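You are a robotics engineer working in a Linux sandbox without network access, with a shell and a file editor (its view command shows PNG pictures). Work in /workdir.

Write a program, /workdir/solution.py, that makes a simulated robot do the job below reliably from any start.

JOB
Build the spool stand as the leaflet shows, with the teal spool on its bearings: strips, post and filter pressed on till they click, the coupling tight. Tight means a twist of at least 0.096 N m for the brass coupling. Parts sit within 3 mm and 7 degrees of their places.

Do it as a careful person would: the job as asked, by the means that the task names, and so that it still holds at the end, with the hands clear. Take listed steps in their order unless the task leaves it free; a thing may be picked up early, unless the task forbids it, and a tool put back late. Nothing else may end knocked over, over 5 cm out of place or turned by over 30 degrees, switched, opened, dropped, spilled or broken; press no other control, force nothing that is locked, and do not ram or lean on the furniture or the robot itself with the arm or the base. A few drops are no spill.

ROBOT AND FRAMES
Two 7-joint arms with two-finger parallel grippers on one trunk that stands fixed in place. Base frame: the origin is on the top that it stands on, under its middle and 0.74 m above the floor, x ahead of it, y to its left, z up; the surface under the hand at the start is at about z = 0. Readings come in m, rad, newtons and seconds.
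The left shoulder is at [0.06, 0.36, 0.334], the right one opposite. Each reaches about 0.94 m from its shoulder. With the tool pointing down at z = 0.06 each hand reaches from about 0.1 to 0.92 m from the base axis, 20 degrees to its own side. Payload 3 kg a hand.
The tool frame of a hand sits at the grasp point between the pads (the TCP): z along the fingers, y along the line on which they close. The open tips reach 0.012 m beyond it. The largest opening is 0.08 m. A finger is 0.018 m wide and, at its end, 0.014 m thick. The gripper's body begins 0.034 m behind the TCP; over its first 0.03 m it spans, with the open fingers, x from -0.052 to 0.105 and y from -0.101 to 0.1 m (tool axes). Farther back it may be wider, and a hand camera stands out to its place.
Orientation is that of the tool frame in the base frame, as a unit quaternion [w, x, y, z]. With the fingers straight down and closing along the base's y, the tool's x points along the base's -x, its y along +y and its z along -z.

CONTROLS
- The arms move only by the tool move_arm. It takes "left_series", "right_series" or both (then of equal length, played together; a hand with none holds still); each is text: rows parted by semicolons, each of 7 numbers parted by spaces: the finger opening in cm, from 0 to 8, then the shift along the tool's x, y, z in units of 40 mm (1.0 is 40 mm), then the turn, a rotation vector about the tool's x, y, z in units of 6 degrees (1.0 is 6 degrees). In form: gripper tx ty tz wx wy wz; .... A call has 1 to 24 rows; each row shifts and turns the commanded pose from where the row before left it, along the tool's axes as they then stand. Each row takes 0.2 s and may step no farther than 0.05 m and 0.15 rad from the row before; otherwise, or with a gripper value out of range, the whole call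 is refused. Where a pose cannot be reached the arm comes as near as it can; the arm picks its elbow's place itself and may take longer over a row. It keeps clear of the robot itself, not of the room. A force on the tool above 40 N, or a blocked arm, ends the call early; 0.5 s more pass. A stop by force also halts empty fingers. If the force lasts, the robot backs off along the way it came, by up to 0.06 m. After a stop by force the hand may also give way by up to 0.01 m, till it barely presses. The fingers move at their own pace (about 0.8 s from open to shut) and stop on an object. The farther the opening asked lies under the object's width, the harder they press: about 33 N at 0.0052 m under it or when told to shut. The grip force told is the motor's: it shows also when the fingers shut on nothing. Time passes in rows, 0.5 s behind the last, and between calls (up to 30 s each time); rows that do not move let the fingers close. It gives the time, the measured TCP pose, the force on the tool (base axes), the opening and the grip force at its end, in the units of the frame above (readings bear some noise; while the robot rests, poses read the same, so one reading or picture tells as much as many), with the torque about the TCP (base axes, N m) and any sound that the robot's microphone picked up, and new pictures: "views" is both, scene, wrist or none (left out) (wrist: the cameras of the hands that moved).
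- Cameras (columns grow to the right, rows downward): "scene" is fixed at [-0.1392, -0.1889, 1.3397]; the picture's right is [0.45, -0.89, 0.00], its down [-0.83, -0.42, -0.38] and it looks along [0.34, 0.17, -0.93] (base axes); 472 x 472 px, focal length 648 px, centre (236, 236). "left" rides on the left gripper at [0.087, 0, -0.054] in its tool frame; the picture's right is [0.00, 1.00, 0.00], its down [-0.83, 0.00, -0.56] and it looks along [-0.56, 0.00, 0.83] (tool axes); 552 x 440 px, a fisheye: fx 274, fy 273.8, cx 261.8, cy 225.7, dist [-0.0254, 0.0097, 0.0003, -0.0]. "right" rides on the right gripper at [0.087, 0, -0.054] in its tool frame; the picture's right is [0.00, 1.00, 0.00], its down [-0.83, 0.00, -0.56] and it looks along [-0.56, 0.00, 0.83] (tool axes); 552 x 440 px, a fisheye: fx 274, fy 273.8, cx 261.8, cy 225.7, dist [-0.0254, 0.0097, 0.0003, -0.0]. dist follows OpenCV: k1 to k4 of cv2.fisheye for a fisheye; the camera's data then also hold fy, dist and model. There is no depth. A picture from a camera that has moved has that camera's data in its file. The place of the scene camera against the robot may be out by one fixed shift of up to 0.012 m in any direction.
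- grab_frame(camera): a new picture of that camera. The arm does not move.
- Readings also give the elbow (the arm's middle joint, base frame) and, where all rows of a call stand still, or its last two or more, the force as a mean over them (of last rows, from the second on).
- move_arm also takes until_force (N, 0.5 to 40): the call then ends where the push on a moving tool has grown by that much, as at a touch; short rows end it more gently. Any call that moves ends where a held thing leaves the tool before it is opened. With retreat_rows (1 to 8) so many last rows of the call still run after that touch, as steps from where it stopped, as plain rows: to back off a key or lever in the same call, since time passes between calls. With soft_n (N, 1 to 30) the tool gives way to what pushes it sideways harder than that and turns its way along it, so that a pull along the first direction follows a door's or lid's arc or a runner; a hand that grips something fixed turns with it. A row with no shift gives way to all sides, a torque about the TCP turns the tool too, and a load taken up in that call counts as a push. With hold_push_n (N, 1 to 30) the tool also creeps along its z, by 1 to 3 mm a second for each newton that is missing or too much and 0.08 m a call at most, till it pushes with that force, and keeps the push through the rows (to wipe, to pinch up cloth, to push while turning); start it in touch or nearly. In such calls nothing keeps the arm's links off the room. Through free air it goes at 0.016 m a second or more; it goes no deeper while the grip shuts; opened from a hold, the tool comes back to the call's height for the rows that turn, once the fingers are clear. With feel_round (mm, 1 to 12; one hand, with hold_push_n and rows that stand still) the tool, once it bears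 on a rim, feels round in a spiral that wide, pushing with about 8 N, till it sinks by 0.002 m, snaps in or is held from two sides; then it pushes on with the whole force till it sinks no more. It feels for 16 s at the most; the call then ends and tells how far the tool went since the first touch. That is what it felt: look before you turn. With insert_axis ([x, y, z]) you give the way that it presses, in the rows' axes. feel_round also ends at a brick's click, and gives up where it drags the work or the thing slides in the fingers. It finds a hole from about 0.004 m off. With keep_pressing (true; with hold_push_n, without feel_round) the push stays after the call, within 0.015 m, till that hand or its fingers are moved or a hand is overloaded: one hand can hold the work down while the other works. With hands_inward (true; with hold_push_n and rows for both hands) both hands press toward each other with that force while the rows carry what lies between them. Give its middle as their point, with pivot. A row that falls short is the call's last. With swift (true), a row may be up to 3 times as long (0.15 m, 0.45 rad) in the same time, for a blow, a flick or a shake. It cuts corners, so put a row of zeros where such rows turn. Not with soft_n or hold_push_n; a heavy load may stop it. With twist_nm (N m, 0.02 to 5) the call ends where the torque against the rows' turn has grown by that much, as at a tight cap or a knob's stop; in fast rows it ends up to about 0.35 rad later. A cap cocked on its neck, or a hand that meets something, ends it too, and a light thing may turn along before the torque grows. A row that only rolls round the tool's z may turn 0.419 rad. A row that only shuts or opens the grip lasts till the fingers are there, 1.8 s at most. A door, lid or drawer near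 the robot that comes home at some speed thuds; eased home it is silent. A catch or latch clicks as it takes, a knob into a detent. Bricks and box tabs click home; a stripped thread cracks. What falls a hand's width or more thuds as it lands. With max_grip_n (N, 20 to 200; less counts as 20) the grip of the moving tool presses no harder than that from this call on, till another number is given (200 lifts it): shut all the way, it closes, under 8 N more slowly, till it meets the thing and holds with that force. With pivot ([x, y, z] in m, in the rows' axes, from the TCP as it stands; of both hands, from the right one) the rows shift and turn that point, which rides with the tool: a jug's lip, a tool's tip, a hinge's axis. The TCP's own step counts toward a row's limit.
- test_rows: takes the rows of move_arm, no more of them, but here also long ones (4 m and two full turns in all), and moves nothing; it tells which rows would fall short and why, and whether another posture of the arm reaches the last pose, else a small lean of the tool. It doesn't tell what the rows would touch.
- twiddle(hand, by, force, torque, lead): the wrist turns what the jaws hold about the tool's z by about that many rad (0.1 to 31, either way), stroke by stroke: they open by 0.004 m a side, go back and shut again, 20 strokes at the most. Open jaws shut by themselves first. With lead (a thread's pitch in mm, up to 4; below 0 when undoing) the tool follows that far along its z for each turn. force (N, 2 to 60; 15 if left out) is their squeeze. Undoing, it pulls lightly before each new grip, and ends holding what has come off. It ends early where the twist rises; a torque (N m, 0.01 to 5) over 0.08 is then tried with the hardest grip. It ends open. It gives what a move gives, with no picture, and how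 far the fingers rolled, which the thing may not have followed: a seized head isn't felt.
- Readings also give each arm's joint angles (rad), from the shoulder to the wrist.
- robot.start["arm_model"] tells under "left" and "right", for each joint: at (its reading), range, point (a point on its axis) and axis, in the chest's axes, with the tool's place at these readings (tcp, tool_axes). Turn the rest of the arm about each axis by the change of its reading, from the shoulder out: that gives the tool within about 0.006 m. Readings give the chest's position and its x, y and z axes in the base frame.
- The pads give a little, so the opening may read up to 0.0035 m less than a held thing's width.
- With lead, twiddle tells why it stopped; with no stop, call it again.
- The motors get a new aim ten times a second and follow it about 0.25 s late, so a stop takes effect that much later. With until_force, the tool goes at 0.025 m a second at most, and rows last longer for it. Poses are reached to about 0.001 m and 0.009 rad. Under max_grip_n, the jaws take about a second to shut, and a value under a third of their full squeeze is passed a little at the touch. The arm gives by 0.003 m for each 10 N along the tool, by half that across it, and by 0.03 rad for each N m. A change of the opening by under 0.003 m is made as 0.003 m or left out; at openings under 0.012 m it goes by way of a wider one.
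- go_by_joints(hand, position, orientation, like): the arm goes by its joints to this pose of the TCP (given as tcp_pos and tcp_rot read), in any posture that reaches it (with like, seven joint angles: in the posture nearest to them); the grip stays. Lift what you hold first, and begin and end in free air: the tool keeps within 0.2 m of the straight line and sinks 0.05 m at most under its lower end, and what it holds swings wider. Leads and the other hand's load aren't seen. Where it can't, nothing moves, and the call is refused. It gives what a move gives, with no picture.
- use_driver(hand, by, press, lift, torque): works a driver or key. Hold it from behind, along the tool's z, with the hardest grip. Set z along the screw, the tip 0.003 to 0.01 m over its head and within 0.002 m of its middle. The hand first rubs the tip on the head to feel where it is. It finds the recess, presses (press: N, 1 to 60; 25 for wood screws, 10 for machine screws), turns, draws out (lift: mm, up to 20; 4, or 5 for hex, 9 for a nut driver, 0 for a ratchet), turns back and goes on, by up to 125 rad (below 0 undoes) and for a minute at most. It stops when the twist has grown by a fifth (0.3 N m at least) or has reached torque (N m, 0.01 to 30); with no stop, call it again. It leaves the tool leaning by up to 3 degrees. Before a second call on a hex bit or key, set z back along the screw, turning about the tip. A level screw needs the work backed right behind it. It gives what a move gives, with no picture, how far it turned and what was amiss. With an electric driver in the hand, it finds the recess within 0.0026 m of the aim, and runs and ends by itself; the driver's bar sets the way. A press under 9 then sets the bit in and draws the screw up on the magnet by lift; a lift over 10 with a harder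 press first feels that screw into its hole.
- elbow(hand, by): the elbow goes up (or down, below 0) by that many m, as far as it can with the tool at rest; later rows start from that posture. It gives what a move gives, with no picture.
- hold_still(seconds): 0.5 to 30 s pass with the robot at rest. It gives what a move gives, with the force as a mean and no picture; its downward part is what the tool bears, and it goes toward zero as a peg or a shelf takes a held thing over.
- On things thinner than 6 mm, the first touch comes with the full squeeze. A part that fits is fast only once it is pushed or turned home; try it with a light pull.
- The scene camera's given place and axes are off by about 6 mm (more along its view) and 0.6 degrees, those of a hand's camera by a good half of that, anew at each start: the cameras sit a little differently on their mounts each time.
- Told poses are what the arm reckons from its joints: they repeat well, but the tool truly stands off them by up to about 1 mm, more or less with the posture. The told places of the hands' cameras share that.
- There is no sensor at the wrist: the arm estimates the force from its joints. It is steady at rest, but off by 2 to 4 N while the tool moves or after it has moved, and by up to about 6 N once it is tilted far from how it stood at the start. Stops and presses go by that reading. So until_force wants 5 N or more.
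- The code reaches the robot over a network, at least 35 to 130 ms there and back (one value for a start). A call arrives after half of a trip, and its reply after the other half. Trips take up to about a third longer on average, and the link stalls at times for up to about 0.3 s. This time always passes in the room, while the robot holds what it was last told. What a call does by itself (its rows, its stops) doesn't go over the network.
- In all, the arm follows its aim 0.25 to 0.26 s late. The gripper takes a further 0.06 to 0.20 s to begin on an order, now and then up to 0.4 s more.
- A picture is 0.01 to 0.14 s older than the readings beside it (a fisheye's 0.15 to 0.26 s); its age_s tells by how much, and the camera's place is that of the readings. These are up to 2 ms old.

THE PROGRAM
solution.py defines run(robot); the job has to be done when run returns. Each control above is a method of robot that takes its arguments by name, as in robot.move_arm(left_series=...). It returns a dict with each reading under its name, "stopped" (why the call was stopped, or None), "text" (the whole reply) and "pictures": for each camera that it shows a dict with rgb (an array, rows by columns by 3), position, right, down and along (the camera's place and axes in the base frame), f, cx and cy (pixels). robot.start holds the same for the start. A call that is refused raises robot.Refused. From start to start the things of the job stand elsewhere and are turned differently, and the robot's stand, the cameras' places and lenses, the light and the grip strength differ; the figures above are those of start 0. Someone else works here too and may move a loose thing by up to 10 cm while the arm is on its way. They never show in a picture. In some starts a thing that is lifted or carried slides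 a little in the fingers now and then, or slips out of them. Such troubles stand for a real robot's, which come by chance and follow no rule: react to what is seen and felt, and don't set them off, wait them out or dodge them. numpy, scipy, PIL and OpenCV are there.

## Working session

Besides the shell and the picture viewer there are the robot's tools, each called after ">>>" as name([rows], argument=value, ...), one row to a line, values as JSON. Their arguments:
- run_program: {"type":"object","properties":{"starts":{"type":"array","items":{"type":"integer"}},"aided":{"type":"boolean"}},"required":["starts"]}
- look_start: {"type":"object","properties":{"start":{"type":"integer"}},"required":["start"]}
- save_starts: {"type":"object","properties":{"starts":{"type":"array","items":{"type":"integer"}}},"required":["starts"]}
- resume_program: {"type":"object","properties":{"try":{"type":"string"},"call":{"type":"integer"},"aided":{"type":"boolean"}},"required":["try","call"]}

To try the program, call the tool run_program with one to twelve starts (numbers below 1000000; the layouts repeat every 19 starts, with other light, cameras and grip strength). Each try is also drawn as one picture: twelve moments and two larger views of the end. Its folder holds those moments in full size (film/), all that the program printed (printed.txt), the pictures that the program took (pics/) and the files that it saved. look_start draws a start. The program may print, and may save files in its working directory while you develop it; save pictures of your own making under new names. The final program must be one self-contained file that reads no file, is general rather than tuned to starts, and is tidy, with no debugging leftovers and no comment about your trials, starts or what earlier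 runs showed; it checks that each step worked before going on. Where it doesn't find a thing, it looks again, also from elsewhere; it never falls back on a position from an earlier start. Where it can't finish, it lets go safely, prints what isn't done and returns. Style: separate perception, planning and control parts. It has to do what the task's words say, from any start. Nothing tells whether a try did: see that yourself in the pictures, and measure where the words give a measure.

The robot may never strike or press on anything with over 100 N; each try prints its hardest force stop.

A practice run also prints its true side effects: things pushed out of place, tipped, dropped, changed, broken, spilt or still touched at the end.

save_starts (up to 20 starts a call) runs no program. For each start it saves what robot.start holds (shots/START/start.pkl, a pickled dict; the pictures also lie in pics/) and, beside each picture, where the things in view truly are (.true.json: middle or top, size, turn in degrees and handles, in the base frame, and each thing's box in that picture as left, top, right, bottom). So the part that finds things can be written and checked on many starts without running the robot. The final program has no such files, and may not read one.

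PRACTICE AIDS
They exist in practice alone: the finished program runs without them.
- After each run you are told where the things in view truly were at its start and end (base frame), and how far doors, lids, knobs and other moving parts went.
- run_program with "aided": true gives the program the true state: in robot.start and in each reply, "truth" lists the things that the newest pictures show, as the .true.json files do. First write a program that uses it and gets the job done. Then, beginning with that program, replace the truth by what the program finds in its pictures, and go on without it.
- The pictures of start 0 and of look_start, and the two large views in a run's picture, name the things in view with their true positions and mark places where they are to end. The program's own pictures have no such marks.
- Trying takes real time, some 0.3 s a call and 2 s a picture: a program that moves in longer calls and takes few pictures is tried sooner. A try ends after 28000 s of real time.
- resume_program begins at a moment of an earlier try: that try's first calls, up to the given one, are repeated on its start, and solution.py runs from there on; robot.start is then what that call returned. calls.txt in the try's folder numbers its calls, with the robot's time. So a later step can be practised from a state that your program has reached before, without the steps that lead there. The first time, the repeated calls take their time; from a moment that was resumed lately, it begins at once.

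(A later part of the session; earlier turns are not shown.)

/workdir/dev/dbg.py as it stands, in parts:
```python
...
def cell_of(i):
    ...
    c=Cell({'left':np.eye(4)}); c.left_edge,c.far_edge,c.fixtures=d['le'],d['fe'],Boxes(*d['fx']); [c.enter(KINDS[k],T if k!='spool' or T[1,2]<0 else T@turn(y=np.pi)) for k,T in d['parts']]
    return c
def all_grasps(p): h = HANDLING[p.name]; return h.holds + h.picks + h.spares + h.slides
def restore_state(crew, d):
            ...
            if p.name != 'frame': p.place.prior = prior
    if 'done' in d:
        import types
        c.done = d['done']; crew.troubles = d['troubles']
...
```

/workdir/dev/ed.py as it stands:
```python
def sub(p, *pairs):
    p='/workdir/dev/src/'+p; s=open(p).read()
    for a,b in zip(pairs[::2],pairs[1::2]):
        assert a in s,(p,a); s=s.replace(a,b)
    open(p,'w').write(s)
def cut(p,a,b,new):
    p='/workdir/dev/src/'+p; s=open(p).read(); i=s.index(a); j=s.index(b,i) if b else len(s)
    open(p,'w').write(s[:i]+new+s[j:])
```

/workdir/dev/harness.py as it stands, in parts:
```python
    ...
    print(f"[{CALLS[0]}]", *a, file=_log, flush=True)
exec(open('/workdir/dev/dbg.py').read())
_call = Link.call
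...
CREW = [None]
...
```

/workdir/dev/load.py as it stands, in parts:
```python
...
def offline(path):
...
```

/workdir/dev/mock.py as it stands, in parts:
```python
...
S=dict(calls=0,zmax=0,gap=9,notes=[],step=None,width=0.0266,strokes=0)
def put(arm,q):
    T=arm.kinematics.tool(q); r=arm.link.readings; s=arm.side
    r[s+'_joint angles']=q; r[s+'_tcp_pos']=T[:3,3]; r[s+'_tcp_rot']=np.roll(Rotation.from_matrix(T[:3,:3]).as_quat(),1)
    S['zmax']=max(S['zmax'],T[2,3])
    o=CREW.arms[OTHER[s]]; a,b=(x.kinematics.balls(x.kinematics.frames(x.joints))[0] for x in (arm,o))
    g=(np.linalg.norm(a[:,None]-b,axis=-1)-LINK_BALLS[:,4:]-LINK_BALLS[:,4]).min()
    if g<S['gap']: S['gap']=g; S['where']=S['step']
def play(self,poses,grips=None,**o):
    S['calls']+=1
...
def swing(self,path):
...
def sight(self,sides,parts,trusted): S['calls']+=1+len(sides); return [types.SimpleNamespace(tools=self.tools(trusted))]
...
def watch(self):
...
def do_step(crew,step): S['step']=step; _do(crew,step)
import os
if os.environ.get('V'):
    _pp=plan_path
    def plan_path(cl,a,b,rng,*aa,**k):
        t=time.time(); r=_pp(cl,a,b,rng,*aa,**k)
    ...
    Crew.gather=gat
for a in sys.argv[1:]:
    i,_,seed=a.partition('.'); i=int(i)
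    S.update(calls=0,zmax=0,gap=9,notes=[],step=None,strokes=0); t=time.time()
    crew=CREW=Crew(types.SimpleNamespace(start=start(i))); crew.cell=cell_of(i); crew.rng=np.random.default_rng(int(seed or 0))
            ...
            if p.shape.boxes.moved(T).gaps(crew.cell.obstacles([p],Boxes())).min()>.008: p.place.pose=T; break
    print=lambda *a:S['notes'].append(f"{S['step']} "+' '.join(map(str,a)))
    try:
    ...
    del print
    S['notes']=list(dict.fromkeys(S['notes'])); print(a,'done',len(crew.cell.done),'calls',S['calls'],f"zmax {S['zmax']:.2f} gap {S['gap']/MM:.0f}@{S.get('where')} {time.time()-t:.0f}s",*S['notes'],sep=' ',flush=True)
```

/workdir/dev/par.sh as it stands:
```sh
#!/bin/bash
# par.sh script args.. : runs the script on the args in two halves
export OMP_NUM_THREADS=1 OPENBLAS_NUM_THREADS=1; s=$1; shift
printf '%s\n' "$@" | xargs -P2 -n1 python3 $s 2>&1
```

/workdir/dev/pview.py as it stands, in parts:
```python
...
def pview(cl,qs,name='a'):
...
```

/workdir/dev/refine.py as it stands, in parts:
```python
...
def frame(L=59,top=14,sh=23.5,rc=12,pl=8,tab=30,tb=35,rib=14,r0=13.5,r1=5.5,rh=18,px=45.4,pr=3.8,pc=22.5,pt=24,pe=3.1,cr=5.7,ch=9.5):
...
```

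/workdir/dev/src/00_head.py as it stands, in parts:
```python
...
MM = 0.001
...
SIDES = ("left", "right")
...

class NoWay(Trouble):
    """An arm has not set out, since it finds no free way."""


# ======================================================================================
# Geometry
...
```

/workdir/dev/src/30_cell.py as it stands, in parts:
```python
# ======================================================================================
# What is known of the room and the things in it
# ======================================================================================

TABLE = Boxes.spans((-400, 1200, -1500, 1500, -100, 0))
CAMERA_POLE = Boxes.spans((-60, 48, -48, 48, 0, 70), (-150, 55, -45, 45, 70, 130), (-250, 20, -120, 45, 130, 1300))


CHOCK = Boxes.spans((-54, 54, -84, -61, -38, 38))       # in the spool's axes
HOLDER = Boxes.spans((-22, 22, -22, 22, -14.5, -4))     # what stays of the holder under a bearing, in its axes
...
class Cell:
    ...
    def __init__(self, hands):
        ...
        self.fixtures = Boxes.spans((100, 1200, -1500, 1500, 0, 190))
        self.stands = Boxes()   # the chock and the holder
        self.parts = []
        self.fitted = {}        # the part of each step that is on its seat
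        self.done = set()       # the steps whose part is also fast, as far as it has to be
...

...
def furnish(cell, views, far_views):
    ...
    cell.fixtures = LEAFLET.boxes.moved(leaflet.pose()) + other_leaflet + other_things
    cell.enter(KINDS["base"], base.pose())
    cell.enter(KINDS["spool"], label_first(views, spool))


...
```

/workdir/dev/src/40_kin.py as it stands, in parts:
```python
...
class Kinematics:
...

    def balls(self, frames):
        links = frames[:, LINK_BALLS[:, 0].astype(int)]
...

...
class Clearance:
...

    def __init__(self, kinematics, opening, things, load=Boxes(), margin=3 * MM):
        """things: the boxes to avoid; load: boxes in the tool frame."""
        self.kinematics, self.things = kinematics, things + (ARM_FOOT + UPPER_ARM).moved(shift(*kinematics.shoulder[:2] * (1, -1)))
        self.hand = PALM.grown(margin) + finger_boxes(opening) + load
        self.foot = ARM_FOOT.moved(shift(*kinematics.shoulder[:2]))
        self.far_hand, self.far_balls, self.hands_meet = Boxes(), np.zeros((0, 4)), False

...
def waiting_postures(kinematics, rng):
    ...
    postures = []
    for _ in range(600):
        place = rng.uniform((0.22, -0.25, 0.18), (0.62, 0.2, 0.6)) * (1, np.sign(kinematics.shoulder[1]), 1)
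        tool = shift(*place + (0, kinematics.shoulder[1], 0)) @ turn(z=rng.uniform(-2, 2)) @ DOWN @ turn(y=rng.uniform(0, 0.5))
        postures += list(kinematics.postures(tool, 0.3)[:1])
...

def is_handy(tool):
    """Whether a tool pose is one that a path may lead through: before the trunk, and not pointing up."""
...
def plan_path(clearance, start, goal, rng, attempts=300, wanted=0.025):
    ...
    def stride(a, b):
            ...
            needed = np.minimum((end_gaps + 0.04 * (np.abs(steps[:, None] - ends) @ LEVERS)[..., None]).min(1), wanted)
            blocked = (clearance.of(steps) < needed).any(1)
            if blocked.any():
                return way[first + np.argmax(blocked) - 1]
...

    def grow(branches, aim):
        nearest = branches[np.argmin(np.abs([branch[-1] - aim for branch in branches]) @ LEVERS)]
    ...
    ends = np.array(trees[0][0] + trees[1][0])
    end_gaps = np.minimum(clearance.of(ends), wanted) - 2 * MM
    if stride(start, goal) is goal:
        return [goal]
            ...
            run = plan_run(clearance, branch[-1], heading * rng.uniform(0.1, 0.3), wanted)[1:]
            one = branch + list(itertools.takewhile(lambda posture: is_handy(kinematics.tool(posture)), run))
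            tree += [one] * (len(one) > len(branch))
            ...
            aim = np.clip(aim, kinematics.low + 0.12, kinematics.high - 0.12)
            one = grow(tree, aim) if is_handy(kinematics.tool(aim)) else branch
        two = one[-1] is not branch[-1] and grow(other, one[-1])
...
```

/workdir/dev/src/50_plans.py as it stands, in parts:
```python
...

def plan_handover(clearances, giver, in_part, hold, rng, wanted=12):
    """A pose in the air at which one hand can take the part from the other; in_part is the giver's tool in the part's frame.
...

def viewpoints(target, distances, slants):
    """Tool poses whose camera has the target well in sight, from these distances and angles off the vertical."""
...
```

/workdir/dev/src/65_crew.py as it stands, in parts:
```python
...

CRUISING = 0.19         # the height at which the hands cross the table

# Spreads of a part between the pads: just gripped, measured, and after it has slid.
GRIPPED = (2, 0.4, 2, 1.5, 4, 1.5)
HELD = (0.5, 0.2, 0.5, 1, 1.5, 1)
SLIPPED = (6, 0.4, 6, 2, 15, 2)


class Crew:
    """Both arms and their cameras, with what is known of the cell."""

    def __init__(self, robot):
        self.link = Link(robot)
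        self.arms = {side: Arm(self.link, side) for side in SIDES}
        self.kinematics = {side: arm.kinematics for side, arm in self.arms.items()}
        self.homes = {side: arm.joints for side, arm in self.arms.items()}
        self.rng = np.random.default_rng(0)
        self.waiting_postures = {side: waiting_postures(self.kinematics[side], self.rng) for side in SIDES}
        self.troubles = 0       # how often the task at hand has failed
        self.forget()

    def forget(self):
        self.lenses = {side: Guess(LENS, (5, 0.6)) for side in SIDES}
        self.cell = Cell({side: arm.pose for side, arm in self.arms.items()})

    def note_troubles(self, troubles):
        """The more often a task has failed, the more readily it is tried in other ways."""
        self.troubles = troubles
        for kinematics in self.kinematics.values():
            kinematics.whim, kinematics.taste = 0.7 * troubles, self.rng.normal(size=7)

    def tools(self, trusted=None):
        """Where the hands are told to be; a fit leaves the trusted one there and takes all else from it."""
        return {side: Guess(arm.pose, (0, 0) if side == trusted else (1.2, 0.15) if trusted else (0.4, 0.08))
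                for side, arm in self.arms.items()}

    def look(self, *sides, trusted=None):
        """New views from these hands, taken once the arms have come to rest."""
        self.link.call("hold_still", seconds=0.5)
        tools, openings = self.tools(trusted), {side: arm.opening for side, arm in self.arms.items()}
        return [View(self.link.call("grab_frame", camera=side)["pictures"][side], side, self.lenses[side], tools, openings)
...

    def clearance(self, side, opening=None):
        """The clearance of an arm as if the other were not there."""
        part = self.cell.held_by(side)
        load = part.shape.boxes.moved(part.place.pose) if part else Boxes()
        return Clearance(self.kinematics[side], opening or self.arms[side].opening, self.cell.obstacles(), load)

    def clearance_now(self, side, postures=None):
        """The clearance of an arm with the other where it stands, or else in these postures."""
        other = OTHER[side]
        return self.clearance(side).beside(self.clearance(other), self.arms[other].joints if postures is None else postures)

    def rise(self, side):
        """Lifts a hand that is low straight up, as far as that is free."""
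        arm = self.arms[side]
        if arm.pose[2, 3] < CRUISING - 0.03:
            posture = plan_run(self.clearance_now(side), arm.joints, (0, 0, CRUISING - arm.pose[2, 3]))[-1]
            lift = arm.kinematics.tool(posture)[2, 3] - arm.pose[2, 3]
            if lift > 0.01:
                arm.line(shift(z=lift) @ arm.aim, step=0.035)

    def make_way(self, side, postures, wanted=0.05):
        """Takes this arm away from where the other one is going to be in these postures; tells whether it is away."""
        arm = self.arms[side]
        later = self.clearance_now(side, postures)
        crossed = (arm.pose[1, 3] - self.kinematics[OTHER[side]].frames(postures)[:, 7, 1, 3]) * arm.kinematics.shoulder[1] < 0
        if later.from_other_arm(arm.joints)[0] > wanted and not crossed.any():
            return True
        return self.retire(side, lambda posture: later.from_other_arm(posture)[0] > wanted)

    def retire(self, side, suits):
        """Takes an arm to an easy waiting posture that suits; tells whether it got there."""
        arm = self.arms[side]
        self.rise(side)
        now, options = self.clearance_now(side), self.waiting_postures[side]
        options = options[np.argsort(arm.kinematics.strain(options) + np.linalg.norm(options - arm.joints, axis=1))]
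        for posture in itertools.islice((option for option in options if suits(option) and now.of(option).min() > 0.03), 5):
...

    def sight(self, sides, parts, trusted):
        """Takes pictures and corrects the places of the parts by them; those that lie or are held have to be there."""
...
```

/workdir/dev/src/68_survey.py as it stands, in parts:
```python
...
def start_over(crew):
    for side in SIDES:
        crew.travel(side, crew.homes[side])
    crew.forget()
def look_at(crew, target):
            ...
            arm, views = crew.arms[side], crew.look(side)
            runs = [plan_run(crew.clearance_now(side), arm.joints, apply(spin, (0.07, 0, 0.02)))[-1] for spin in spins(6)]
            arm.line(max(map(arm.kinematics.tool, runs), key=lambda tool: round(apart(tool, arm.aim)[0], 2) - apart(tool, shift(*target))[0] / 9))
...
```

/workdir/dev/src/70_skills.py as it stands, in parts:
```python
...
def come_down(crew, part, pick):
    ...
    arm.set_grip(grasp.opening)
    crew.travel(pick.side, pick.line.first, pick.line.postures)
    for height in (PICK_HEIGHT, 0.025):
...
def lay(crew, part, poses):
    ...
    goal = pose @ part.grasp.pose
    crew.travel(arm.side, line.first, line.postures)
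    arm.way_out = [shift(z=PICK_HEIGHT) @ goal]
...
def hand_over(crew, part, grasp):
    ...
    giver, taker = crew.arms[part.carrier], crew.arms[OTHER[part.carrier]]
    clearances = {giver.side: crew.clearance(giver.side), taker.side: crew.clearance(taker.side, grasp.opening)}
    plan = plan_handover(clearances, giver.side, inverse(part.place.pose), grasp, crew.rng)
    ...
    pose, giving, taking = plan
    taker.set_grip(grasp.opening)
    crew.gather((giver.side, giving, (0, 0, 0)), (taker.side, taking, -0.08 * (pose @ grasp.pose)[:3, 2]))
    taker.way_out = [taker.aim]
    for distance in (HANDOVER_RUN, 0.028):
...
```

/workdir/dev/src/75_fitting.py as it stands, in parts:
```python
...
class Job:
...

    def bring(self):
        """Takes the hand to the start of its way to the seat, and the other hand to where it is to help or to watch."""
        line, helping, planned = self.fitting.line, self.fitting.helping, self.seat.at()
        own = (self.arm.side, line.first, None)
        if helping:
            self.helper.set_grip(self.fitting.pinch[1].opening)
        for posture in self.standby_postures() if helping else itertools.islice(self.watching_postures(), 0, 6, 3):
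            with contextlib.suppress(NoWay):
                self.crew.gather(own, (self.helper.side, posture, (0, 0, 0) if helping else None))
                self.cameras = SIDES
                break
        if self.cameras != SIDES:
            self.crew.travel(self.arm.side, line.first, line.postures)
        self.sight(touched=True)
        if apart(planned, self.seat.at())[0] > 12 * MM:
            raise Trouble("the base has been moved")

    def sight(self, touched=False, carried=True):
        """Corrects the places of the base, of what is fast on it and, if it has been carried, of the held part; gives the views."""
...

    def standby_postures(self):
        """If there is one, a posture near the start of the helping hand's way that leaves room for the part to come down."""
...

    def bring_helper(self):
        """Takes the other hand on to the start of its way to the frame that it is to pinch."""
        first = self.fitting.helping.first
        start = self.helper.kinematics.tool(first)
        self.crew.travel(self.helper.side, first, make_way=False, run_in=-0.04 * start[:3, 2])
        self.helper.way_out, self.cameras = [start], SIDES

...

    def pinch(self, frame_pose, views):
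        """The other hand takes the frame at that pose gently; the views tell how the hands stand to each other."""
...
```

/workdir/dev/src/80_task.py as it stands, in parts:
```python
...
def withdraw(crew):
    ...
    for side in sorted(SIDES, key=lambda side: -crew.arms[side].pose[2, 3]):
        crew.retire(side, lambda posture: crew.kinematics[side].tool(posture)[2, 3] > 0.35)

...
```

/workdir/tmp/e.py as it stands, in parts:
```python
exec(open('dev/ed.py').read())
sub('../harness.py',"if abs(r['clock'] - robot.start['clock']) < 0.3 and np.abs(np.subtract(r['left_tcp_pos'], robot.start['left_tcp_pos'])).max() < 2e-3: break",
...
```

```bash
cd /workdir; cp -r dev/src dev/src_ctx10; export OMP_NUM_THREADS=1 OPENBLAS_NUM_THREADS=1; python3 - <<'E'
exec(open('dev/ed.py').read())
sub('30_cell.py','''        self.stands = Boxes()   # the chock and the holder
''','''        self.stands = Boxes()   # the chock and the holder
        self.open_air = AIR     # the space low over the open table, in which parts are carried
''','''CAMERA_POLE = Boxes.spans((-60, 48, -48, 48, 0, 70), (-150, 55, -45, 45, 70, 130), (-250, 20, -120, 45, 130, 1300))


''','''CAMERA_POLE = Boxes.spans((-60, 48, -48, 48, 0, 70), (-150, 55, -45, 45, 70, 130), (-250, 20, -120, 45, 130, 1300))
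AIR = np.array([(0.03, -1, 0), (1, 1, 0.58)])           # two corners of the space in which the hands move

''','''    cell.enter(KINDS["base"], base.pose())
''','''    cell.open_air = np.array([(0.16, spool.middle()[1] + 0.06, 0), (leaflet.pose()[0, 3] - 0.02, left_edge - 0.08, 0.3)])
    cell.enter(KINDS["base"], base.pose())
''')
sub('40_kin.py','''    def __init__(self, kinematics, opening, things, load=Boxes(), margin=3 * MM):
        """things: the boxes to avoid; load: boxes in the tool frame."""
''','''    def __init__(self, kinematics, opening, things, load=Boxes(), air=AIR):
        """things: the boxes to avoid; load: boxes in the tool frame; air: the space in which paths keep the TCP."""
''','PALM.grown(margin) + finger_boxes(opening) + load','PALM.grown(3 * MM) + finger_boxes(opening) + load',
'''        self.foot = ARM_FOOT.moved(shift(*kinematics.shoulder[:2]))
''','''        self.foot, self.air = ARM_FOOT.moved(shift(*kinematics.shoulder[:2])), air
''','''    def balls(self, frames):''','''    def keeps_in(self, space, joints):
        """For each posture, whether the TCP lies between the two corners of the space."""
        places = self.frames(joints)[:, 7, :3, 3]
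        return ((places > space[0]) & (places < space[1])).all(1)

    def balls(self, frames):''',
'''    for _ in range(600):
        place = rng.uniform((0.22, -0.25, 0.18), (0.62, 0.2, 0.6)) * (1, np.sign(kinematics.shoulder[1]), 1)
''','''    for farthest in [(0.62, 0.2, 0.6), (0.5, 0, 0.3)] * 600:
        place = rng.uniform((0.2, -0.3, 0.17), farthest) * (1, np.sign(kinematics.shoulder[1]), 1)
''')
cut('40_kin.py','def is_handy(','def plan_path','')
sub('40_kin.py','''            blocked = (clearance.of(steps) < needed).any(1)
''','''            blocked = (clearance.of(steps) < needed).any(1) | ~kinematics.keeps_in(air, steps)
''','''    def grow(branches, aim):''','''    def is_handy(posture):
        return kinematics.keeps_in(air, posture)[0] and kinematics.tool(posture)[2, 2] < 0

    def grow(branches, aim):''',
'''    end_gaps = np.minimum(clearance.of(ends), wanted) - 2 * MM
''','''    end_gaps, places = np.minimum(clearance.of(ends), wanted) - 2 * MM, kinematics.frames(ends)[:, 7, :3, 3]
    air = np.minimum(clearance.air[0], places.min(0) - 0.02), np.maximum(clearance.air[1], places.max(0) + 0.02)
''','itertools.takewhile(lambda posture: is_handy(kinematics.tool(posture)), run)','itertools.takewhile(is_handy, run)',
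'if is_handy(kinematics.tool(aim)) else','if is_handy(aim) else')
s=open('dev/src/40_kin.py').read().rstrip('\n')+'''


CRUISING = 0.19         # the height at which the hands cross the table


class Route:
    """Moves of the two arms, one after the other. Its methods give a route that goes on from this one, or None."""

    def __init__(self, clearances, joints, waiting_postures, rng):
        """clearances: of each arm as if the other were not there; joints: the postures in which they stand."""
        self.clearances, self.joints, self.waiting_postures, self.rng = clearances, joints, waiting_postures, rng
        self.moves = []         # (side, postures, whether the tool goes straight to the last of them)

    def tool(self, side):
        return self.clearances[side].kinematics.tool(self.joints[side])

    def clearance(self, side, postures=None):
        """The clearance of an arm with the other where the route leaves it, or else in these postures."""
        other = OTHER[side]
        return self.clearances[side].beside(self.clearances[other], self.joints[other] if postures is None else postures)

    def through(self, side, postures, straight=False):
        longer = copy.copy(self)
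        longer.joints, longer.moves = {**self.joints, side: postures[-1]}, [*self.moves, (side, postures, straight)]
        return longer

    def risen(self, side):
        """Lifts a hand that is low straight up, as far as that is free."""
        height = self.tool(side)[2, 3]
        run = plan_run(self.clearance(side), self.joints[side], (0, 0, CRUISING - height))[1:] if height < CRUISING - 0.03 else []
        return self.through(side, run, True) if run else self

    def retired(self, side, suits):
        """Takes an arm to an easy waiting posture that suits."""
        route = self.risen(side)
        clearance, joints, options = route.clearance(side), route.joints[side], self.waiting_postures[side]
        options = options[clearance.kinematics.keeps_in(clearance.air, options)]
        options = options[np.argsort(clearance.kinematics.strain(options) + np.linalg.norm(options - joints, axis=1))]
        for posture in itertools.islice((option for option in options if suits(option) and clearance.of(option).min() > 0.03), 5):
            path = plan_path(clearance, joints, posture, self.rng, 120)
            if path:
                return route.through(side, path)
        return None

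    def out_of_the_way(self, side, postures, wanted):
        """Takes this arm away from where the other one is going to be in these postures."""
        later, other = self.clearance(side, postures), self.clearances[OTHER[side]].kinematics
        crossed = (other.frames(postures)[:, 7, 1, 3] - self.tool(side)[1, 3]) * other.shoulder[1] < 0
        if later.from_other_arm(self.joints[side])[0] > wanted and not crossed.any():
            return self
        return self.retired(side, lambda posture: later.from_other_arm(posture)[0] > wanted)

    def cleared_for(self, side, goal, then):
        """Has the other arm make way for this one to go to the goal and on; if they hem each other in, this one gives way first."""
        route, other = self, OTHER[side]
        for wanted in (0.05, 0.03, 0.012):
            path = plan_path(self.clearances[side], route.joints[side], goal, self.rng)
            cleared = path and route.out_of_the_way(other, [*along([route.joints[side], *path]), *then], wanted)
            if cleared or not path:
                return cleared
            route = route.out_of_the_way(side, [route.joints[other]], 0.065) or route
        return None

    def to(self, side, posture, run_in=None, then=(), make_way=True):
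        """Brings an arm to a posture, with room to go on through the postures that follow.

        The last stretch is straight: it comes from that shift away, or else from above.
        """
        goal = self.clearances[side].kinematics.tool(posture)
        run_in = (0, 0, max(CRUISING - goal[2, 3], 0)) if run_in is None else run_in
        route = self.risen(side) if np.linalg.norm((goal - self.tool(side))[:2, 3]) > 0.13 else self
        if make_way:
            route = route.cleared_for(side, plan_run(self.clearances[side], posture, run_in)[-1], [posture, *then[::-2]])
        clearance = route and route.clearance(side)
        if not route or clearance.from_other_arm(posture)[0] < -8 * MM:
            return None
        *run, before = plan_run(clearance, posture, run_in)
        for wanted in (0.025, 0.012):
            path = plan_path(clearance, route.joints[side], before, self.rng, wanted=wanted)
            if path:
                return route.through(side, path).through(side, run[::-1], True) if run else route.through(side, path)
        return None

    def gathered(self, *goals):
        """Brings both arms to postures near each other, if it can be done in the order given; a goal is (side, posture, run_in)."""
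        for first, second in itertools.permutations(goals):
            route = self.to(*first)
            route = route and route.to(*second, make_way=False)
            if route:
                return route
        return None
'''
open('dev/src/40_kin.py','w').write(s+'\n')
cut('65_crew.py','    def clearance(self, side, opening=None):','    def sight(self, sides','''    def clearance(self, side, opening=None):
        """The clearance of an arm as if the other were not there. A hand with a load keeps low over the open table."""
        cell, opening, part = self.cell, opening or self.arms[side].opening, self.cell.held_by(side)
        if not part:
            return Clearance(self.kinematics[side], opening, cell.obstacles())
        air = cell.open_air + np.array([[-0.02], [0.02]]) * self.troubles
        return Clearance(self.kinematics[side], opening, cell.obstacles(), part.shape.boxes.moved(part.place.pose), air)

    def route(self):
        """An empty route that starts where the arms are."""
        joints = {side: arm.joints for side, arm in self.arms.items()}
        return Route({side: self.clearance(side) for side in SIDES}, joints, self.waiting_postures, self.rng)

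    def go(self, route):
        if not route:
            raise Trouble("the arms find no free way")
        for side, postures, straight in route.moves:
            if straight:
                self.arms[side].reach(self.kinematics[side].tool(postures[-1]), step=0.03)
            else:
                self.arms[side].swing(postures)

    def travel(self, side, line):
        """Brings an arm to the start of a line."""
        self.go(self.route().to(side, line.first, then=line.postures))

    def go_and_look(self, side, target, distances, slants, penalty):
        """Takes a camera to where it has the target in sight; tells whether there is such a place."""
        postures = plan_looks(self.clearance(side), viewpoints(target, distances, slants), penalty, self.arms[side].joints)
        route = first_of(self.route().to(side, posture) for posture in itertools.islice(postures, 0, 15, 3))
        if route:
            self.go(route)
        return bool(route)

''')
sub('65_crew.py','''CRUISING = 0.19         # the height at which the hands cross the table

''','')
sub('00_head.py','''

class NoWay(Trouble):
    """An arm has not set out, since it finds no free way."""
''','''

def first_of(attempts):
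    """The first result that is not None."""
    return next(filter(None, attempts), None)
''')
sub('68_survey.py','crew.travel(side, crew.homes[side])','crew.go(crew.route().to(side, crew.homes[side]))','crew.clearance_now(side)','crew.route().clearance(side)')
sub('70_skills.py','crew.travel(pick.side, pick.line.first, pick.line.postures)','crew.travel(pick.side, pick.line)','crew.travel(arm.side, line.first, line.postures)','crew.travel(arm.side, line)')
cut('70_skills.py','''    clearances = {giver.side: crew.clearance(giver.side), taker.side''','    taker.way_out = [taker.aim]','''    taker.set_grip(grasp.opening)
    crew.go(plan_handover(crew.cell, crew.route(), part, grasp))
''')
cut('50_plans.py','def plan_handover(','def viewpoints(','''def plan_handover(cell, route, part, hold, wanted=12):
    """The route on to where the other hand is about to take a held part with that hold: low, and over bare table if possible."""
    giver, taker, clearances, rng = part.carrier, OTHER[part.carrier], route.clearances, route.rng
    air, things, found = clearances[giver].air, cell.obstacles(table=Boxes()), []
    middle = np.clip((0.35, 0.02, 0.2), air[0] + 0.08, air[1] - 0.08)
    for attempt in range(6000):
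        place = middle + rng.normal(size=3) * (0.06, 0.09, 0.03) * (1 + attempt / 2000)
        pose = pose_of(Rotation.random(rng=rng).as_matrix(), place) @ shift(*-part.shape.middle)
        tools = {giver: pose @ inverse(part.place.pose), taker: pose @ hold.pose}
        if max(tool[2, 2] for tool in tools.values()) > -0.25 or tools["left"][1, 2] > tools["right"][1, 2]:
            continue
        if (place != np.clip(place, *air)).any() or not all(len(clearances[s].kinematics.postures(tools[s], 0.3)) for s in SIDES):
            continue
        away = {side: tool @ shift(z=-HANDOVER_RUN) for side, tool in tools.items()}
        giving = plan_line(clearances[giver], [away[giver], tools[giver]], tries=2)
        taking = giving and plan_line(clearances[taker].beside(clearances[giver], giving.last, True), [away[taker], tools[taker]], tries=2)
        if taking:
            cluttered = max(0.08 - things.distances(place[None] * (1, 1, 0)).min(), 0)
            cost = giving.cost + taking.cost + 5 * place[2] + 10 * cluttered + 2 * apart(route.tool(giver), tools[giver])[0]
            found.append((cost, (giver, giving.last, (0, 0, 0)), (taker, taking.first, -0.08 * tools[taker][:3, 2])))
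        if len(found) >= wanted:
            break
    return first_of(route.gathered(*goals) for _, *goals in sorted(found, key=lambda plan: plan[0])[:4])


''')
cut('75_fitting.py','    def bring(self):','    def sight(self, touched','''    def bring(self):
        """Takes the hand to the start of its way to the seat, and the other hand to where it is to help or to watch."""
        crew, planned = self.crew, self.seat.at()
        if self.fitting.helping:
            self.helper.set_grip(self.fitting.pinch[1].opening)
            route = plan_standby(crew.route(), self.fitting)
        else:
            route = plan_watch(self.cell, crew.route(), self.fitting, self.seat)
        if route or self.fitting.helping:
            crew.go(route)
            self.cameras = SIDES
        else:
            crew.travel(self.arm.side, self.fitting.line)
        self.sight(touched=True)
        if apart(planned, self.seat.at())[0] > 12 * MM:
            raise Trouble("the base has been moved")

''')
cut('75_fitting.py','    def standby_postures(self):','    def pinch(self','''    def bring_helper(self):
        """Takes the other hand on to the start of its way to the frame that it is to pinch."""
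        self.crew.go(first_of(plan_help(self.crew.route(), self.fitting) for _ in range(3)))
        self.helper.way_out = [self.helper.aim]

''')
sub('50_plans.py','''

# ======================================================================================
# Planning: moving things on the table''','''

def plan_watch(cell, route, fitting, seat):
    """The route on to where one hand is about to fit a part while the other sees the seat from another side."""
    def penalty(view):
        eye = (view @ LENS)[:3, 3]
        return 3 * abs(unit(eye - target) @ own) + 12 * np.linalg.norm(eye - target) + 5 * blinds.hide(eye, points).mean()

    line, shape, other = fitting.line, KINDS[seat.name].shape, OTHER[fitting.side]
    target, points = apply(seat.at(), shape.middle), apply(seat.at(), shape.points[::max(1, len(shape.points) // 12)])
    tool = line.clearance.kinematics.tool(line.last)
    own = unit((tool @ LENS)[:3, 3] - target)
    blinds = sum((part.boxes() for part in cell.standing()), (PALM + WRIST).moved(tool))
    clearance = route.clearance(other, [line.first, *line.postures[::-3]])
    postures = plan_looks(clearance, viewpoints(target, (0.15, 0.19, 0.23, 0.28), (45, 55, 65)), penalty, route.joints[other])
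    return first_of(route.gathered((fitting.side, line.first), (other, posture)) for posture in itertools.islice(postures, 0, 6, 3))


def plan_help(route, fitting):
    """The route on to where the helping hand is about to pinch its frame."""
    side, first = OTHER[fitting.side], fitting.helping.first
    return route.to(side, first, -0.04 * route.clearances[side].kinematics.tool(first)[:3, 2], make_way=False)


def plan_standby(route, fitting):
    """The route on to where one hand is about to fit a part and the other stands by, with a free way on to help."""
    line, first, other = fitting.line, fitting.helping.first, OTHER[fitting.side]
    clearance = route.clearances[other]
    back = -clearance.kinematics.tool(first)[:3, 2]
    ways = [unit(back * (1, 1, rise) + apply(spin, (0.5, 0, 0))) * 0.11 for rise in (0.3, 1) for spin in spins(5)]
    options = np.array([plan_run(clearance, first, way)[-1] for way in ways])
    for above in (0.06, 0):
        descent = plan_run(route.clearances[fitting.side], line.first, (0, 0, above)) + list(line.postures[::3])
        rooms = route.clearance(other, descent).from_other_arm(options)
        for posture in options[np.argsort(-rooms)][:min(2, np.sum(rooms > 0))]:
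            gathered = route.gathered((fitting.side, line.first), (other, posture, (0, 0, 0)))
            if gathered and plan_help(gathered.through(fitting.side, line.postures[:len(line.postures) // 2]), fitting):
                return gathered
    return None


# ======================================================================================
# Planning: moving things on the table''')
sub('80_task.py','''        crew.retire(side, lambda posture: crew.kinematics[side].tool(posture)[2, 3] > 0.35)''','''        crew.go(crew.route().retired(side, lambda posture: crew.kinematics[side].tool(posture)[2, 3] > 0.35))''')
E
python3 - <<'E'
import re
s=open('/workdir/dev/dbg.py').read()
s=s.replace("    return c\ndef all_grasps","    set_air(c); return c\ndef set_air(c):\n    sp=[P for P,h in zip(c.stands.poses,c.stands.halves) if h[0]>.04]\n    if sp: c.open_air=np.array([(0.16,sp[0][1,3]+0.06,0),(apply(c.fixtures.poses[0],c.fixtures.halves[0]*(0,-1,1))[0]-0.02,c.left_edge-0.08,0.3)])\ndef all_grasps")
s=s.replace("    if 'done' in d:\n","    set_air(c)\n    if 'done' in d:\n")
open('/workdir/dev/dbg.py','w').write(s)
s=open('/workdir/dev/mock.py').read()
i=s.index("import os\nif os.environ.get('V'):"); j=s.index("for a in sys.argv[1:]:")
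s=s[:i]+"import os\n"+s[j:]
s=s.replace("    S['zmax']=max(S['zmax'],T[2,3])\n","""    S['zmax']=max(S['zmax'],T[2,3])
    if CREW.cell.held_by(s):
        S['carry']+=np.linalg.norm(T[:3,3]-old); S['zload']=max(S['zload'],T[2,3]); A=CREW.cell.open_air
        if CREW.cell.held_by(s).name!='spool': S['stray']=max(S['stray'],(A[0]-T[:3,3]).max(),(T[:3,3]-A[1]).max())
""").replace("s=arm.side\n","s=arm.side; old=np.array(r[s+'_tcp_pos'])\n",1)
s=s.replace("S.update(calls=0,","S.update(carry=0,zload=0,stray=0,calls=0,").replace("zmax {S['zmax']:.2f}","z {S['zmax']:.2f}/{S['zload']:.2f} carry {S['carry']:.1f} stray {S['stray']:.2f}")
s=s.replace("    print=lambda *a:S['notes'].append(f\"{S['step']} \"+' '.join(map(str,a)))","    print=lambda *a:S['notes'].append(f\"{S['step']} \"+' '.join(map(str,a))+('@'+'<'.join([f.name for f in traceback.extract_tb(sys.exc_info()[2])][-2:-4:-1]) if 'free way' in str(a) else ''))")
open('/workdir/dev/mock.py','w').write(s)
E
timeout 570 dev/par.sh dev/mock.py 0 1 2 3 4 5 6 7 8 9 | cut -c1-500
```

```text
1 done 12 calls 1084 z 0.57/0.31 carry 11.5 stray 0.04 gap 28@('strip', -1) 62s nowatch fr nowatch be ('strip', 1) Trouble: the arms find no free way.@bring<watch
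0 done 12 calls 1035 z 0.57/0.31 carry 10.2 stray 0.03 gap 45@('strip', -1) 70s nowatch be ('strip', 1) Trouble: the arms find no free way.@bring<watch nowatch po nowatch fi nowatch sp
2 done 12 calls 1002 z 0.57/0.31 carry 10.5 stray 0.09 gap 42@('coupling',) 53s nowatch fr nowatch be ('strip', -1) Trouble: the arms find no free way.@bring<watch
3 done 7 calls 810 z 0.57/0.37 carry 9.3 stray 0.08 gap 39@('strip', 1) 62s nowatch fr nowatch be ('strip', -1) Trouble: the arms find no free way.@bring<watch ('strip', -1) GIVEUP there have been too many troubles
5 done 12 calls 967 z 0.56/0.31 carry 10.7 stray 0.07 gap 41@('coupling',) 66s nowatch fr nowatch be nowatch fi
4 done 12 calls 967 z 0.57/0.32 carry 10.5 stray 0.02 gap 26@('coupling',) 91s nowatch fr nowatch be ('coupling',) Trouble: the arms find no free way.@bring<watch nowatch fi nowatch sp
6 done 12 calls 904 z 0.55/0.29 carry 8.3 stray 0.00 gap 29@('strip', -1) 56s nowatch fr nowatch be nowatch sp
7 done 7 calls 539 z 0.57/0.29 carry 5.8 stray 0.02 gap 40@('strip', 1) 97s nowatch fr nowatch be ('strip', -1) Trouble: there is no way to the strip's place. ('strip', -1) GIVEUP there have been too many troubles
8 done 12 calls 996 z 0.58/0.29 carry 11.6 stray 0.05 gap 34@('bearing', 1, -1) 94s nowatch fr nowatch be ('post',) Trouble: the arms find no free way.@travel<come_down nowatch po nowatch fi nowatch sp
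9 done 12 calls 1013 z 0.57/0.28 carry 11.5 stray 0.02 gap 26@('filter',) 104s nowatch fr nowatch be nowatch fi nowatch sp
```

```bash
cd /workdir; export OMP_NUM_THREADS=1 OPENBLAS_NUM_THREADS=1; python3 - <<'E'
s=open('/workdir/dev/mock.py').read()
s=s.replace("import os\n","""import os
if os.environ.get('V'):
    def tr(cls,name):
        f=getattr(cls,name) if cls else globals()[name]
        def g(*a,**k):
            t=time.time(); r=f(*a,**k)
            if not r:
                st=[x.name for x in traceback.extract_stack()[:-1] if x.name not in('g','<genexpr>','first_of','<module>')]
                ex=''
                if name=='plan_path':
                    cl,p,q=a[:3]; K=cl.kinematics; ex=f"{'LR'[int(K.shoulder[1]<0)]}{'*'*(len(cl.hand)>10)} {K.tool(p)[:3,3].round(2)}->{K.tool(q)[:3,3].round(2)} {(cl.of(np.array([p,q]))/MM).round().clip(-99,99).astype(int).tolist()} dq{(q-p).round(1)}"
                    S['n']=S.get('n',0)+1; pickle.dump((cl,p,q),open(f"/workdir/tmp/pp_{i}_{S['n']}.pkl",'wb')); ex=f"#{S['n']} "+ex
                sys.stdout.write(f"{S['step']} {name} <{'<'.join(st[:-4:-1])} {ex} {time.time()-t:.1f}s\\n")
            return r
        setattr(cls,name,g) if cls else globals().__setitem__(name,g)
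    tr(None,'plan_path'); tr(Route,'retired'); tr(Route,'to'); tr(None,'plan_watch'); tr(None,'plan_standby')
""")
open('/workdir/dev/mock.py','w').write(s)
E
V=1 timeout 570 python3 dev/mock.py 6 | cut -c1-220 | head -50
```

```text
('frame', 1) plan_watch <bring<watch<do_step  1.8s
('bearing', 1, -1) plan_path <retired<out_of_the_way<cleared_for #1 L [ 0.21 -0.04  0.13]->[0.44 0.25 0.25] [[15, 25], [39, 70]] dq[-0.9 -0.4 -0.   0.   0.8  0.4 -0.3] 0.6s
('bearing', 1, -1) plan_path <retired<out_of_the_way<cleared_for #2 L [ 0.21 -0.04  0.13]->[0.46 0.27 0.23] [[15, 25], [40, 70]] dq[-1.  -0.3 -0.  -0.   0.8  0.3 -0.3] 0.8s
('bearing', 1, -1) plan_path <retired<out_of_the_way<cleared_for #3 L [ 0.21 -0.04  0.13]->[0.48 0.27 0.21] [[15, 25], [40, 70]] dq[-1.1 -0.2  0.1 -0.   1.   0.2 -0.2] 0.9s
('bearing', 1, -1) plan_path <retired<out_of_the_way<cleared_for #4 L [ 0.21 -0.04  0.13]->[0.47 0.18 0.28] [[15, 25], [40, 70]] dq[-1.  -0.3  0.2 -0.2  0.8  0.5 -0.7] 0.8s
('bearing', 1, -1) plan_path <retired<out_of_the_way<cleared_for #5 L [ 0.21 -0.04  0.13]->[0.5  0.31 0.19] [[15, 25], [40, 70]] dq[-1.2 -0.1  0.1 -0.1  0.9  0.2 -0.5] 0.9s
('bearing', 1, -1) retired <out_of_the_way<cleared_for<to  4.0s
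('bearing', -1, 1) plan_watch <bring<watch<do_step  1.8s
('bearing', -1, -1) plan_watch <bring<watch<do_step  1.8s
('post',) plan_path <retired<out_of_the_way<cleared_for #6 L [0.3  0.03 0.19]->[0.55 0.26 0.54] [[40, 48], [40, 70]] dq[-1.1  0.1  0.3 -1.1  0.6  1.1 -0.1] 0.6s
('coupling',) plan_path <to<gathered<plan_standby #7 L [0.35 0.35 0.4 ]->[0.23 0.09 0.11] [[40, 70], [26, 65]] dq[ 0.8  0.8  0.1  0.3 -1.7 -1.   1.1] 1.4s
('spool',) plan_watch <bring<watch<do_step  1.8s
6 done 12 calls 904 z 0.55/0.29 carry 8.3 stray 0.00 gap 29@('strip', -1) 56s nowatch fr nowatch be nowatch sp
```

```bash
cd /workdir; export OMP_NUM_THREADS=1 OPENBLAS_NUM_THREADS=1; grep -h -A14 '>> bring' runs/064_start0/log.txt | grep -E '>> bring|go_b' | awk '/bring/{if(l)print l; l=$0" "; next}{l=l" "$4}END{print l}' | cut -c1-150; V=1 timeout 570 python3 dev/mock.py 3 2>&1 | cut -c1-220 | grep -v retired | tail -22 | head -16;  V=1 timeout 570 python3 dev/mock.py 0 2>&1 | cut -c1-220 | grep -v retired | grep -B8 plan_standby | head -20
```

```text
[104] >> bring ('frame', 1) left tilt0 c0.1  r r l l r r r
[177] >> bring ('frame', -1) left tilt0 c0.1  r l l
[241] >> bring ('bearing', 1, 1) left tilt-20 c1.0  r r r r l l r r r r r r
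[328] >> bring ('bearing', 1, -1) left tilt-20 c2.6  r r r r r l l r r r r
[414] >> bring ('bearing', -1, 1) right tilt-30 c0.4  l l l r r
[514] >> bring ('bearing', -1, -1) right tilt-30 c0.4  l l r
[580] >> bring ('strip', 1) left tilt-6.5 c2.9  r r r r l l l r r r
[690] >> bring ('strip', -1) right tilt30.5 c1.6  l l r r l l l
[781] >> bring ('post',) left tilt0 c0.1  r r l l
[868] >> bring ('coupling',) right tilt0.0 c1.1  r r l l l r l
[1017] >> bring ('filter',) right tilt0.0 c0.1  l l r r l l l l
[1063] >> bring ('spool',) left tilt0 c0.1  l l l l
('frame', 1) plan_watch <bring<watch<do_step  1.7s
('frame', -1) plan_watch <bring<watch<do_step  1.4s
('bearing', 1, 1) plan_watch <bring<watch<do_step  1.5s
('bearing', 1, -1) plan_watch <bring<watch<do_step  1.5s
('strip', 1) plan_path <to<gathered<plan_standby #6 R [ 0.49 -0.29  0.26]->[0.27 0.03 0.09] [[40, 70], [12, 3]] dq[ 0.7  0.5  0.3  0.  -1.5 -0.1 -1.9] 1.8s
('strip', -1) plan_standby <bring<watch<do_step  0.0s
('strip', -1) plan_standby <bring<watch<do_step  0.0s
('strip', -1) plan_standby <bring<watch<do_step  0.0s
('strip', -1) plan_standby <bring<watch<do_step  0.0s
('strip', -1) plan_standby <bring<watch<do_step  0.0s
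('strip', -1) plan_standby <bring<watch<do_step  0.0s
('strip', -1) plan_standby <bring<watch<do_step  0.0s
('strip', -1) plan_standby <bring<watch<do_step  0.0s
3 done 7 calls 810 z 0.57/0.37 carry 9.3 stray 0.08 gap 39@('strip', 1) 61s nowatch fr nowatch be ('strip', -1) Trouble: the arms find no free way.@bring<watch ('strip', -1) GIVEUP there have been too many troubles
('bearing', -1, 1) plan_watch <bring<watch<do_step  2.0s
('bearing', -1, -1) plan_path <to<gathered<plan_watch #1 L [0.51 0.19 0.38]->[0.16 0.   0.19] [[40, 70], [10, 69]] dq[ 1.1 -0.1  0.   0.7 -0.8 -0.8  0.1] 2.0s
('bearing', -1, -1) plan_path <to<gathered<plan_watch #2 L [0.51 0.19 0.38]->[0.16 0.   0.19] [[40, 70], [10, 69]] dq[ 1.1 -0.1  0.   0.7 -0.8 -0.8  0.1] 1.9s
('bearing', -1, -1) to <gathered<plan_watch<bring  3.9s
('strip', 1) plan_standby <bring<watch<do_step  0.0s
('strip', 1) plan_standby <bring<watch<do_step  0.0s
```

```bash
cd /workdir; export OMP_NUM_THREADS=1 OPENBLAS_NUM_THREADS=1; python3 - <<'E'
exec(open('dev/ed.py').read())
cut('50_plans.py','''    clearance = route.clearances[other]
    back =''','''            gathered = route.gathered(''','''    back = -route.clearances[other].kinematics.tool(first)[:3, 2]
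    ways = [unit(back * (1, 1, rise) + apply(spin, (0.6, 0, 0))) * 0.11 for rise in (0.3, 1) for spin in spins(6)]
    for above in (0.06, 0):
        descent = plan_run(route.clearances[fitting.side], line.first, (0, 0, above)) + list(line.postures[::3])
        clearance = route.clearance(other, descent)
        runs = [run for run in (plan_run(clearance, first, way) for way in ways) if clearance.of(run[-1]).min() > -2 * MM]
        for *_, posture in sorted(runs, key=lambda run: -0.01 * len(run) - clearance.of(run[-1]).min())[:2]:
''')
E
timeout 570 dev/par.sh dev/mock.py 0 1 2 3 4 7 10 11 12 13 | sed 's/ nowatch ..//g' | cut -c1-500
```

```text
1 done 12 calls 1079 z 0.57/0.31 carry 11.4 stray 0.04 gap 28@('strip', -1) 66s ('strip', 1) Trouble: the arms find no free way.@bring<watch
0 done 12 calls 1046 z 0.57/0.31 carry 10.7 stray 0.03 gap 42@('strip', -1) 75s ('strip', -1) Trouble: the arms find no free way.@bring<watch
2 done 12 calls 1102 z 0.58/0.37 carry 12.8 stray 0.09 gap 40@('strip', -1) 61s ('strip', -1) Trouble: the arms find no free way.@bring<watch
3 done 12 calls 967 z 0.57/0.30 carry 10.8 stray 0.01 gap 40@('coupling',) 74s
4 done 12 calls 941 z 0.57/0.32 carry 10.4 stray 0.02 gap 33@('coupling',) 65s
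7 done 7 calls 533 z 0.57/0.29 carry 5.8 stray 0.02 gap 40@('strip', 1) 76s ('strip', -1) Trouble: there is no way to the strip's place. ('strip', -1) Trouble: mock: out of reach look_at<review<recover<persist. ('strip', -1) GIVEUP there have been too many troubles
11 done 12 calls 963 z 0.58/0.31 carry 8.4 stray 0.01 gap 42@('strip', -1) 43s
10 done 12 calls 946 z 0.58/0.29 carry 9.5 stray 0.00 gap 37@('frame', 1) 78s
12 done 12 calls 896 z 0.57/0.28 carry 9.3 stray 0.08 gap 45@('frame', -1) 53s
13 done 12 calls 1046 z 0.57/0.29 carry 11.6 stray 0.10 gap 41@('bearing', -1, 1) 66s
```

```bash
cd /workdir; export OMP_NUM_THREADS=1 OPENBLAS_NUM_THREADS=1; (for i in 1 2; do V=1 python3 dev/mock.py $i 2>&1 | cut -c1-200 | grep -v retired | grep -B7 'plan_standby <bring' | head -9 ; done) > tmp/o1.txt & (V=1 python3 dev/mock.py 0 2>&1 | cut -c1-200 | grep -v retired | grep -B7 'plan_standby <bring' | head -9; V=1 python3 dev/mock.py 7 2>&1 | cut -c1-200 | grep -v retired | tail -5) > tmp/o2.txt; wait; cat tmp/o1.txt tmp/o2.txt
```

```text
('frame', 1) plan_watch <bring<watch<do_step  1.4s
('bearing', -1, 1) plan_watch <bring<watch<do_step  1.3s
('bearing', -1, -1) plan_path <to<gathered<plan_watch #2 L [0.59 0.4  0.43]->[0.21 0.11 0.16] [[34, 70], [34, 18]] dq[ 1.6 -0.1 -0.1  1.   2.6 -2.  -1.3] 1.2s
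('bearing', -1, -1) plan_path <to<gathered<plan_watch #3 L [0.59 0.4  0.43]->[0.21 0.11 0.16] [[34, 70], [34, 18]] dq[ 1.6 -0.1 -0.1  1.   2.6 -2.  -1.3] 1.3s
('bearing', -1, -1) to <gathered<plan_watch<bring  2.5s
('strip', 1) plan_standby <bring<watch<do_step  0.1s
('strip', 1) plan_standby <bring<watch<do_step  0.1s
('frame', -1) plan_watch <bring<watch<do_step  1.5s
('bearing', 1, 1) plan_watch <bring<watch<do_step  1.6s
('bearing', 1, -1) plan_watch <bring<watch<do_step  1.6s
('bearing', -1, 1) plan_watch <bring<watch<do_step  1.5s
('strip', 1) plan_path <to<gathered<plan_standby #1 L [0.48 0.28 0.22]->[ 0.27 -0.06  0.18] [[40, 70], [13, 21]] dq[ 1.2  0.2 -0.1 -0.1 -1.   0.1 -1.1] 1.6s
('strip', 1) plan_path <to<gathered<plan_standby #2 L [0.48 0.28 0.22]->[ 0.27 -0.06  0.18] [[40, 70], [13, 21]] dq[ 1.2  0.2 -0.1 -0.1 -1.   0.1 -1.1] 1.7s
('strip', 1) to <gathered<plan_standby<bring  3.3s
('strip', -1) plan_standby <bring<watch<do_step  0.1s
('strip', -1) plan_standby <bring<watch<do_step  0.1s
('bearing', -1, 1) plan_watch <bring<watch<do_step  1.5s
('bearing', -1, -1) plan_path <to<gathered<plan_watch #1 L [0.51 0.19 0.38]->[0.16 0.   0.19] [[40, 70], [10, 69]] dq[ 1.1 -0.1  0.   0.7 -0.8 -0.8  0.1] 1.5s
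('bearing', -1, -1) plan_path <to<gathered<plan_watch #2 L [0.51 0.19 0.38]->[0.16 0.   0.19] [[40, 70], [10, 69]] dq[ 1.1 -0.1  0.   0.7 -0.8 -0.8  0.1] 1.5s
('bearing', -1, -1) to <gathered<plan_watch<bring  3.0s
('strip', -1) plan_standby <bring<watch<do_step  0.1s
('strip', -1) plan_standby <bring<watch<do_step  0.1s
('strip', -1) plan_standby <bring<watch<do_step  0.1s
('bearing', 1, -1) plan_watch <bring<watch<do_step  1.5s
('bearing', -1, 1) plan_watch <bring<watch<do_step  1.1s
('bearing', -1, -1) plan_watch <bring<watch<do_step  0.9s
OOR ('strip', -1) right 0/1 q0 [ 0.74  0.06  0.27  2.82 -0.49  0.02 -2.69] q [ 0.74  0.06  0.27  2.82 -0.49  0.02 -2.69] slack 0.21 [0.236 0.007 0.113]
7 done 7 calls 533 z 0.57/0.29 carry 5.8 stray 0.02 gap 40@('strip', 1) 81s nowatch fr nowatch be ('strip', -1) Trouble: there is no way to the strip's place. ('strip', -1) Trouble: mock: out of reach
```

```bash
cd /workdir; export OMP_NUM_THREADS=1 OPENBLAS_NUM_THREADS=1; cat > tmp/t.py <<'E'
exec(open('/workdir/dev/pview.py').read().split("if __name__")[0])
crew=offline('runs/064_start2/ck_0605.pkl'); cell=crew.cell
part=cell.carried(); seat=seat_of(cell,('strip',-1))
f=plan_fittings(cell,crew.kinematics,seat,part.carrier,[part.grasp],part)[0]
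route=crew.route(); other=OTHER[f.side]; first=f.helping.first
print(f.cost,f.side,f.hold.tilt,f.pinch[1].tilt)
for q in f.line.postures: print((route.clearance(other,[q]).of(first)/MM).round(),end=' ')
print()
K=crew.kinematics[other]; back=-K.tool(first)[:3,2]
ways = [unit(back * (1, 1, rise) + apply(spin, (0.6, 0, 0))) * 0.11 for rise in (0.3, 1) for spin in spins(6)]
cl=route.clearance(other,f.line.postures[::3])
for w in ways:
    run=plan_run(route.clearances[other],first,w); print(w.round(2),(cl.of(np.array(run))/MM).round().astype(int).T.tolist())
pview(route.clearance(other,f.line.postures[[0,-1]]),[first])
E
python3 tmp/t.py
```

```text
1.1760884531314104 right -30.5 -20
[[ 20. -16.]] [[ 20. -16.]] [[ 20. -15.]] [[20. -3.]] [[20. 11.]] [[20. 11.]] [[20. -1.]] [[20.  4.]] [[20.  4.]] [[20. 18.]] 
[ 0.07 -0.01  0.08] [[20], [-16]]
[-0.01  0.09  0.06] [[20], [-16]]
[-0.08  0.06  0.04] [[20], [-16]]
[-0.11 -0.01  0.03] [[20], [-16]]
[-0.08 -0.07  0.03] [[20, 15], [-16, -6]]
[-0.01 -0.1   0.05] [[20, 18, 12], [-16, -12, -3]]
[ 0.03 -0.01  0.11] [[20], [-16]]
[-0.    0.05  0.1 ] [[20], [-16]]
[-0.06  0.04  0.08] [[20], [-16]]
[-0.08 -0.    0.08] [[20], [-16]]
[-0.06 -0.05  0.08] [[20], [-16]]
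[-0.   -0.06  0.09] [[20], [-16]]
```

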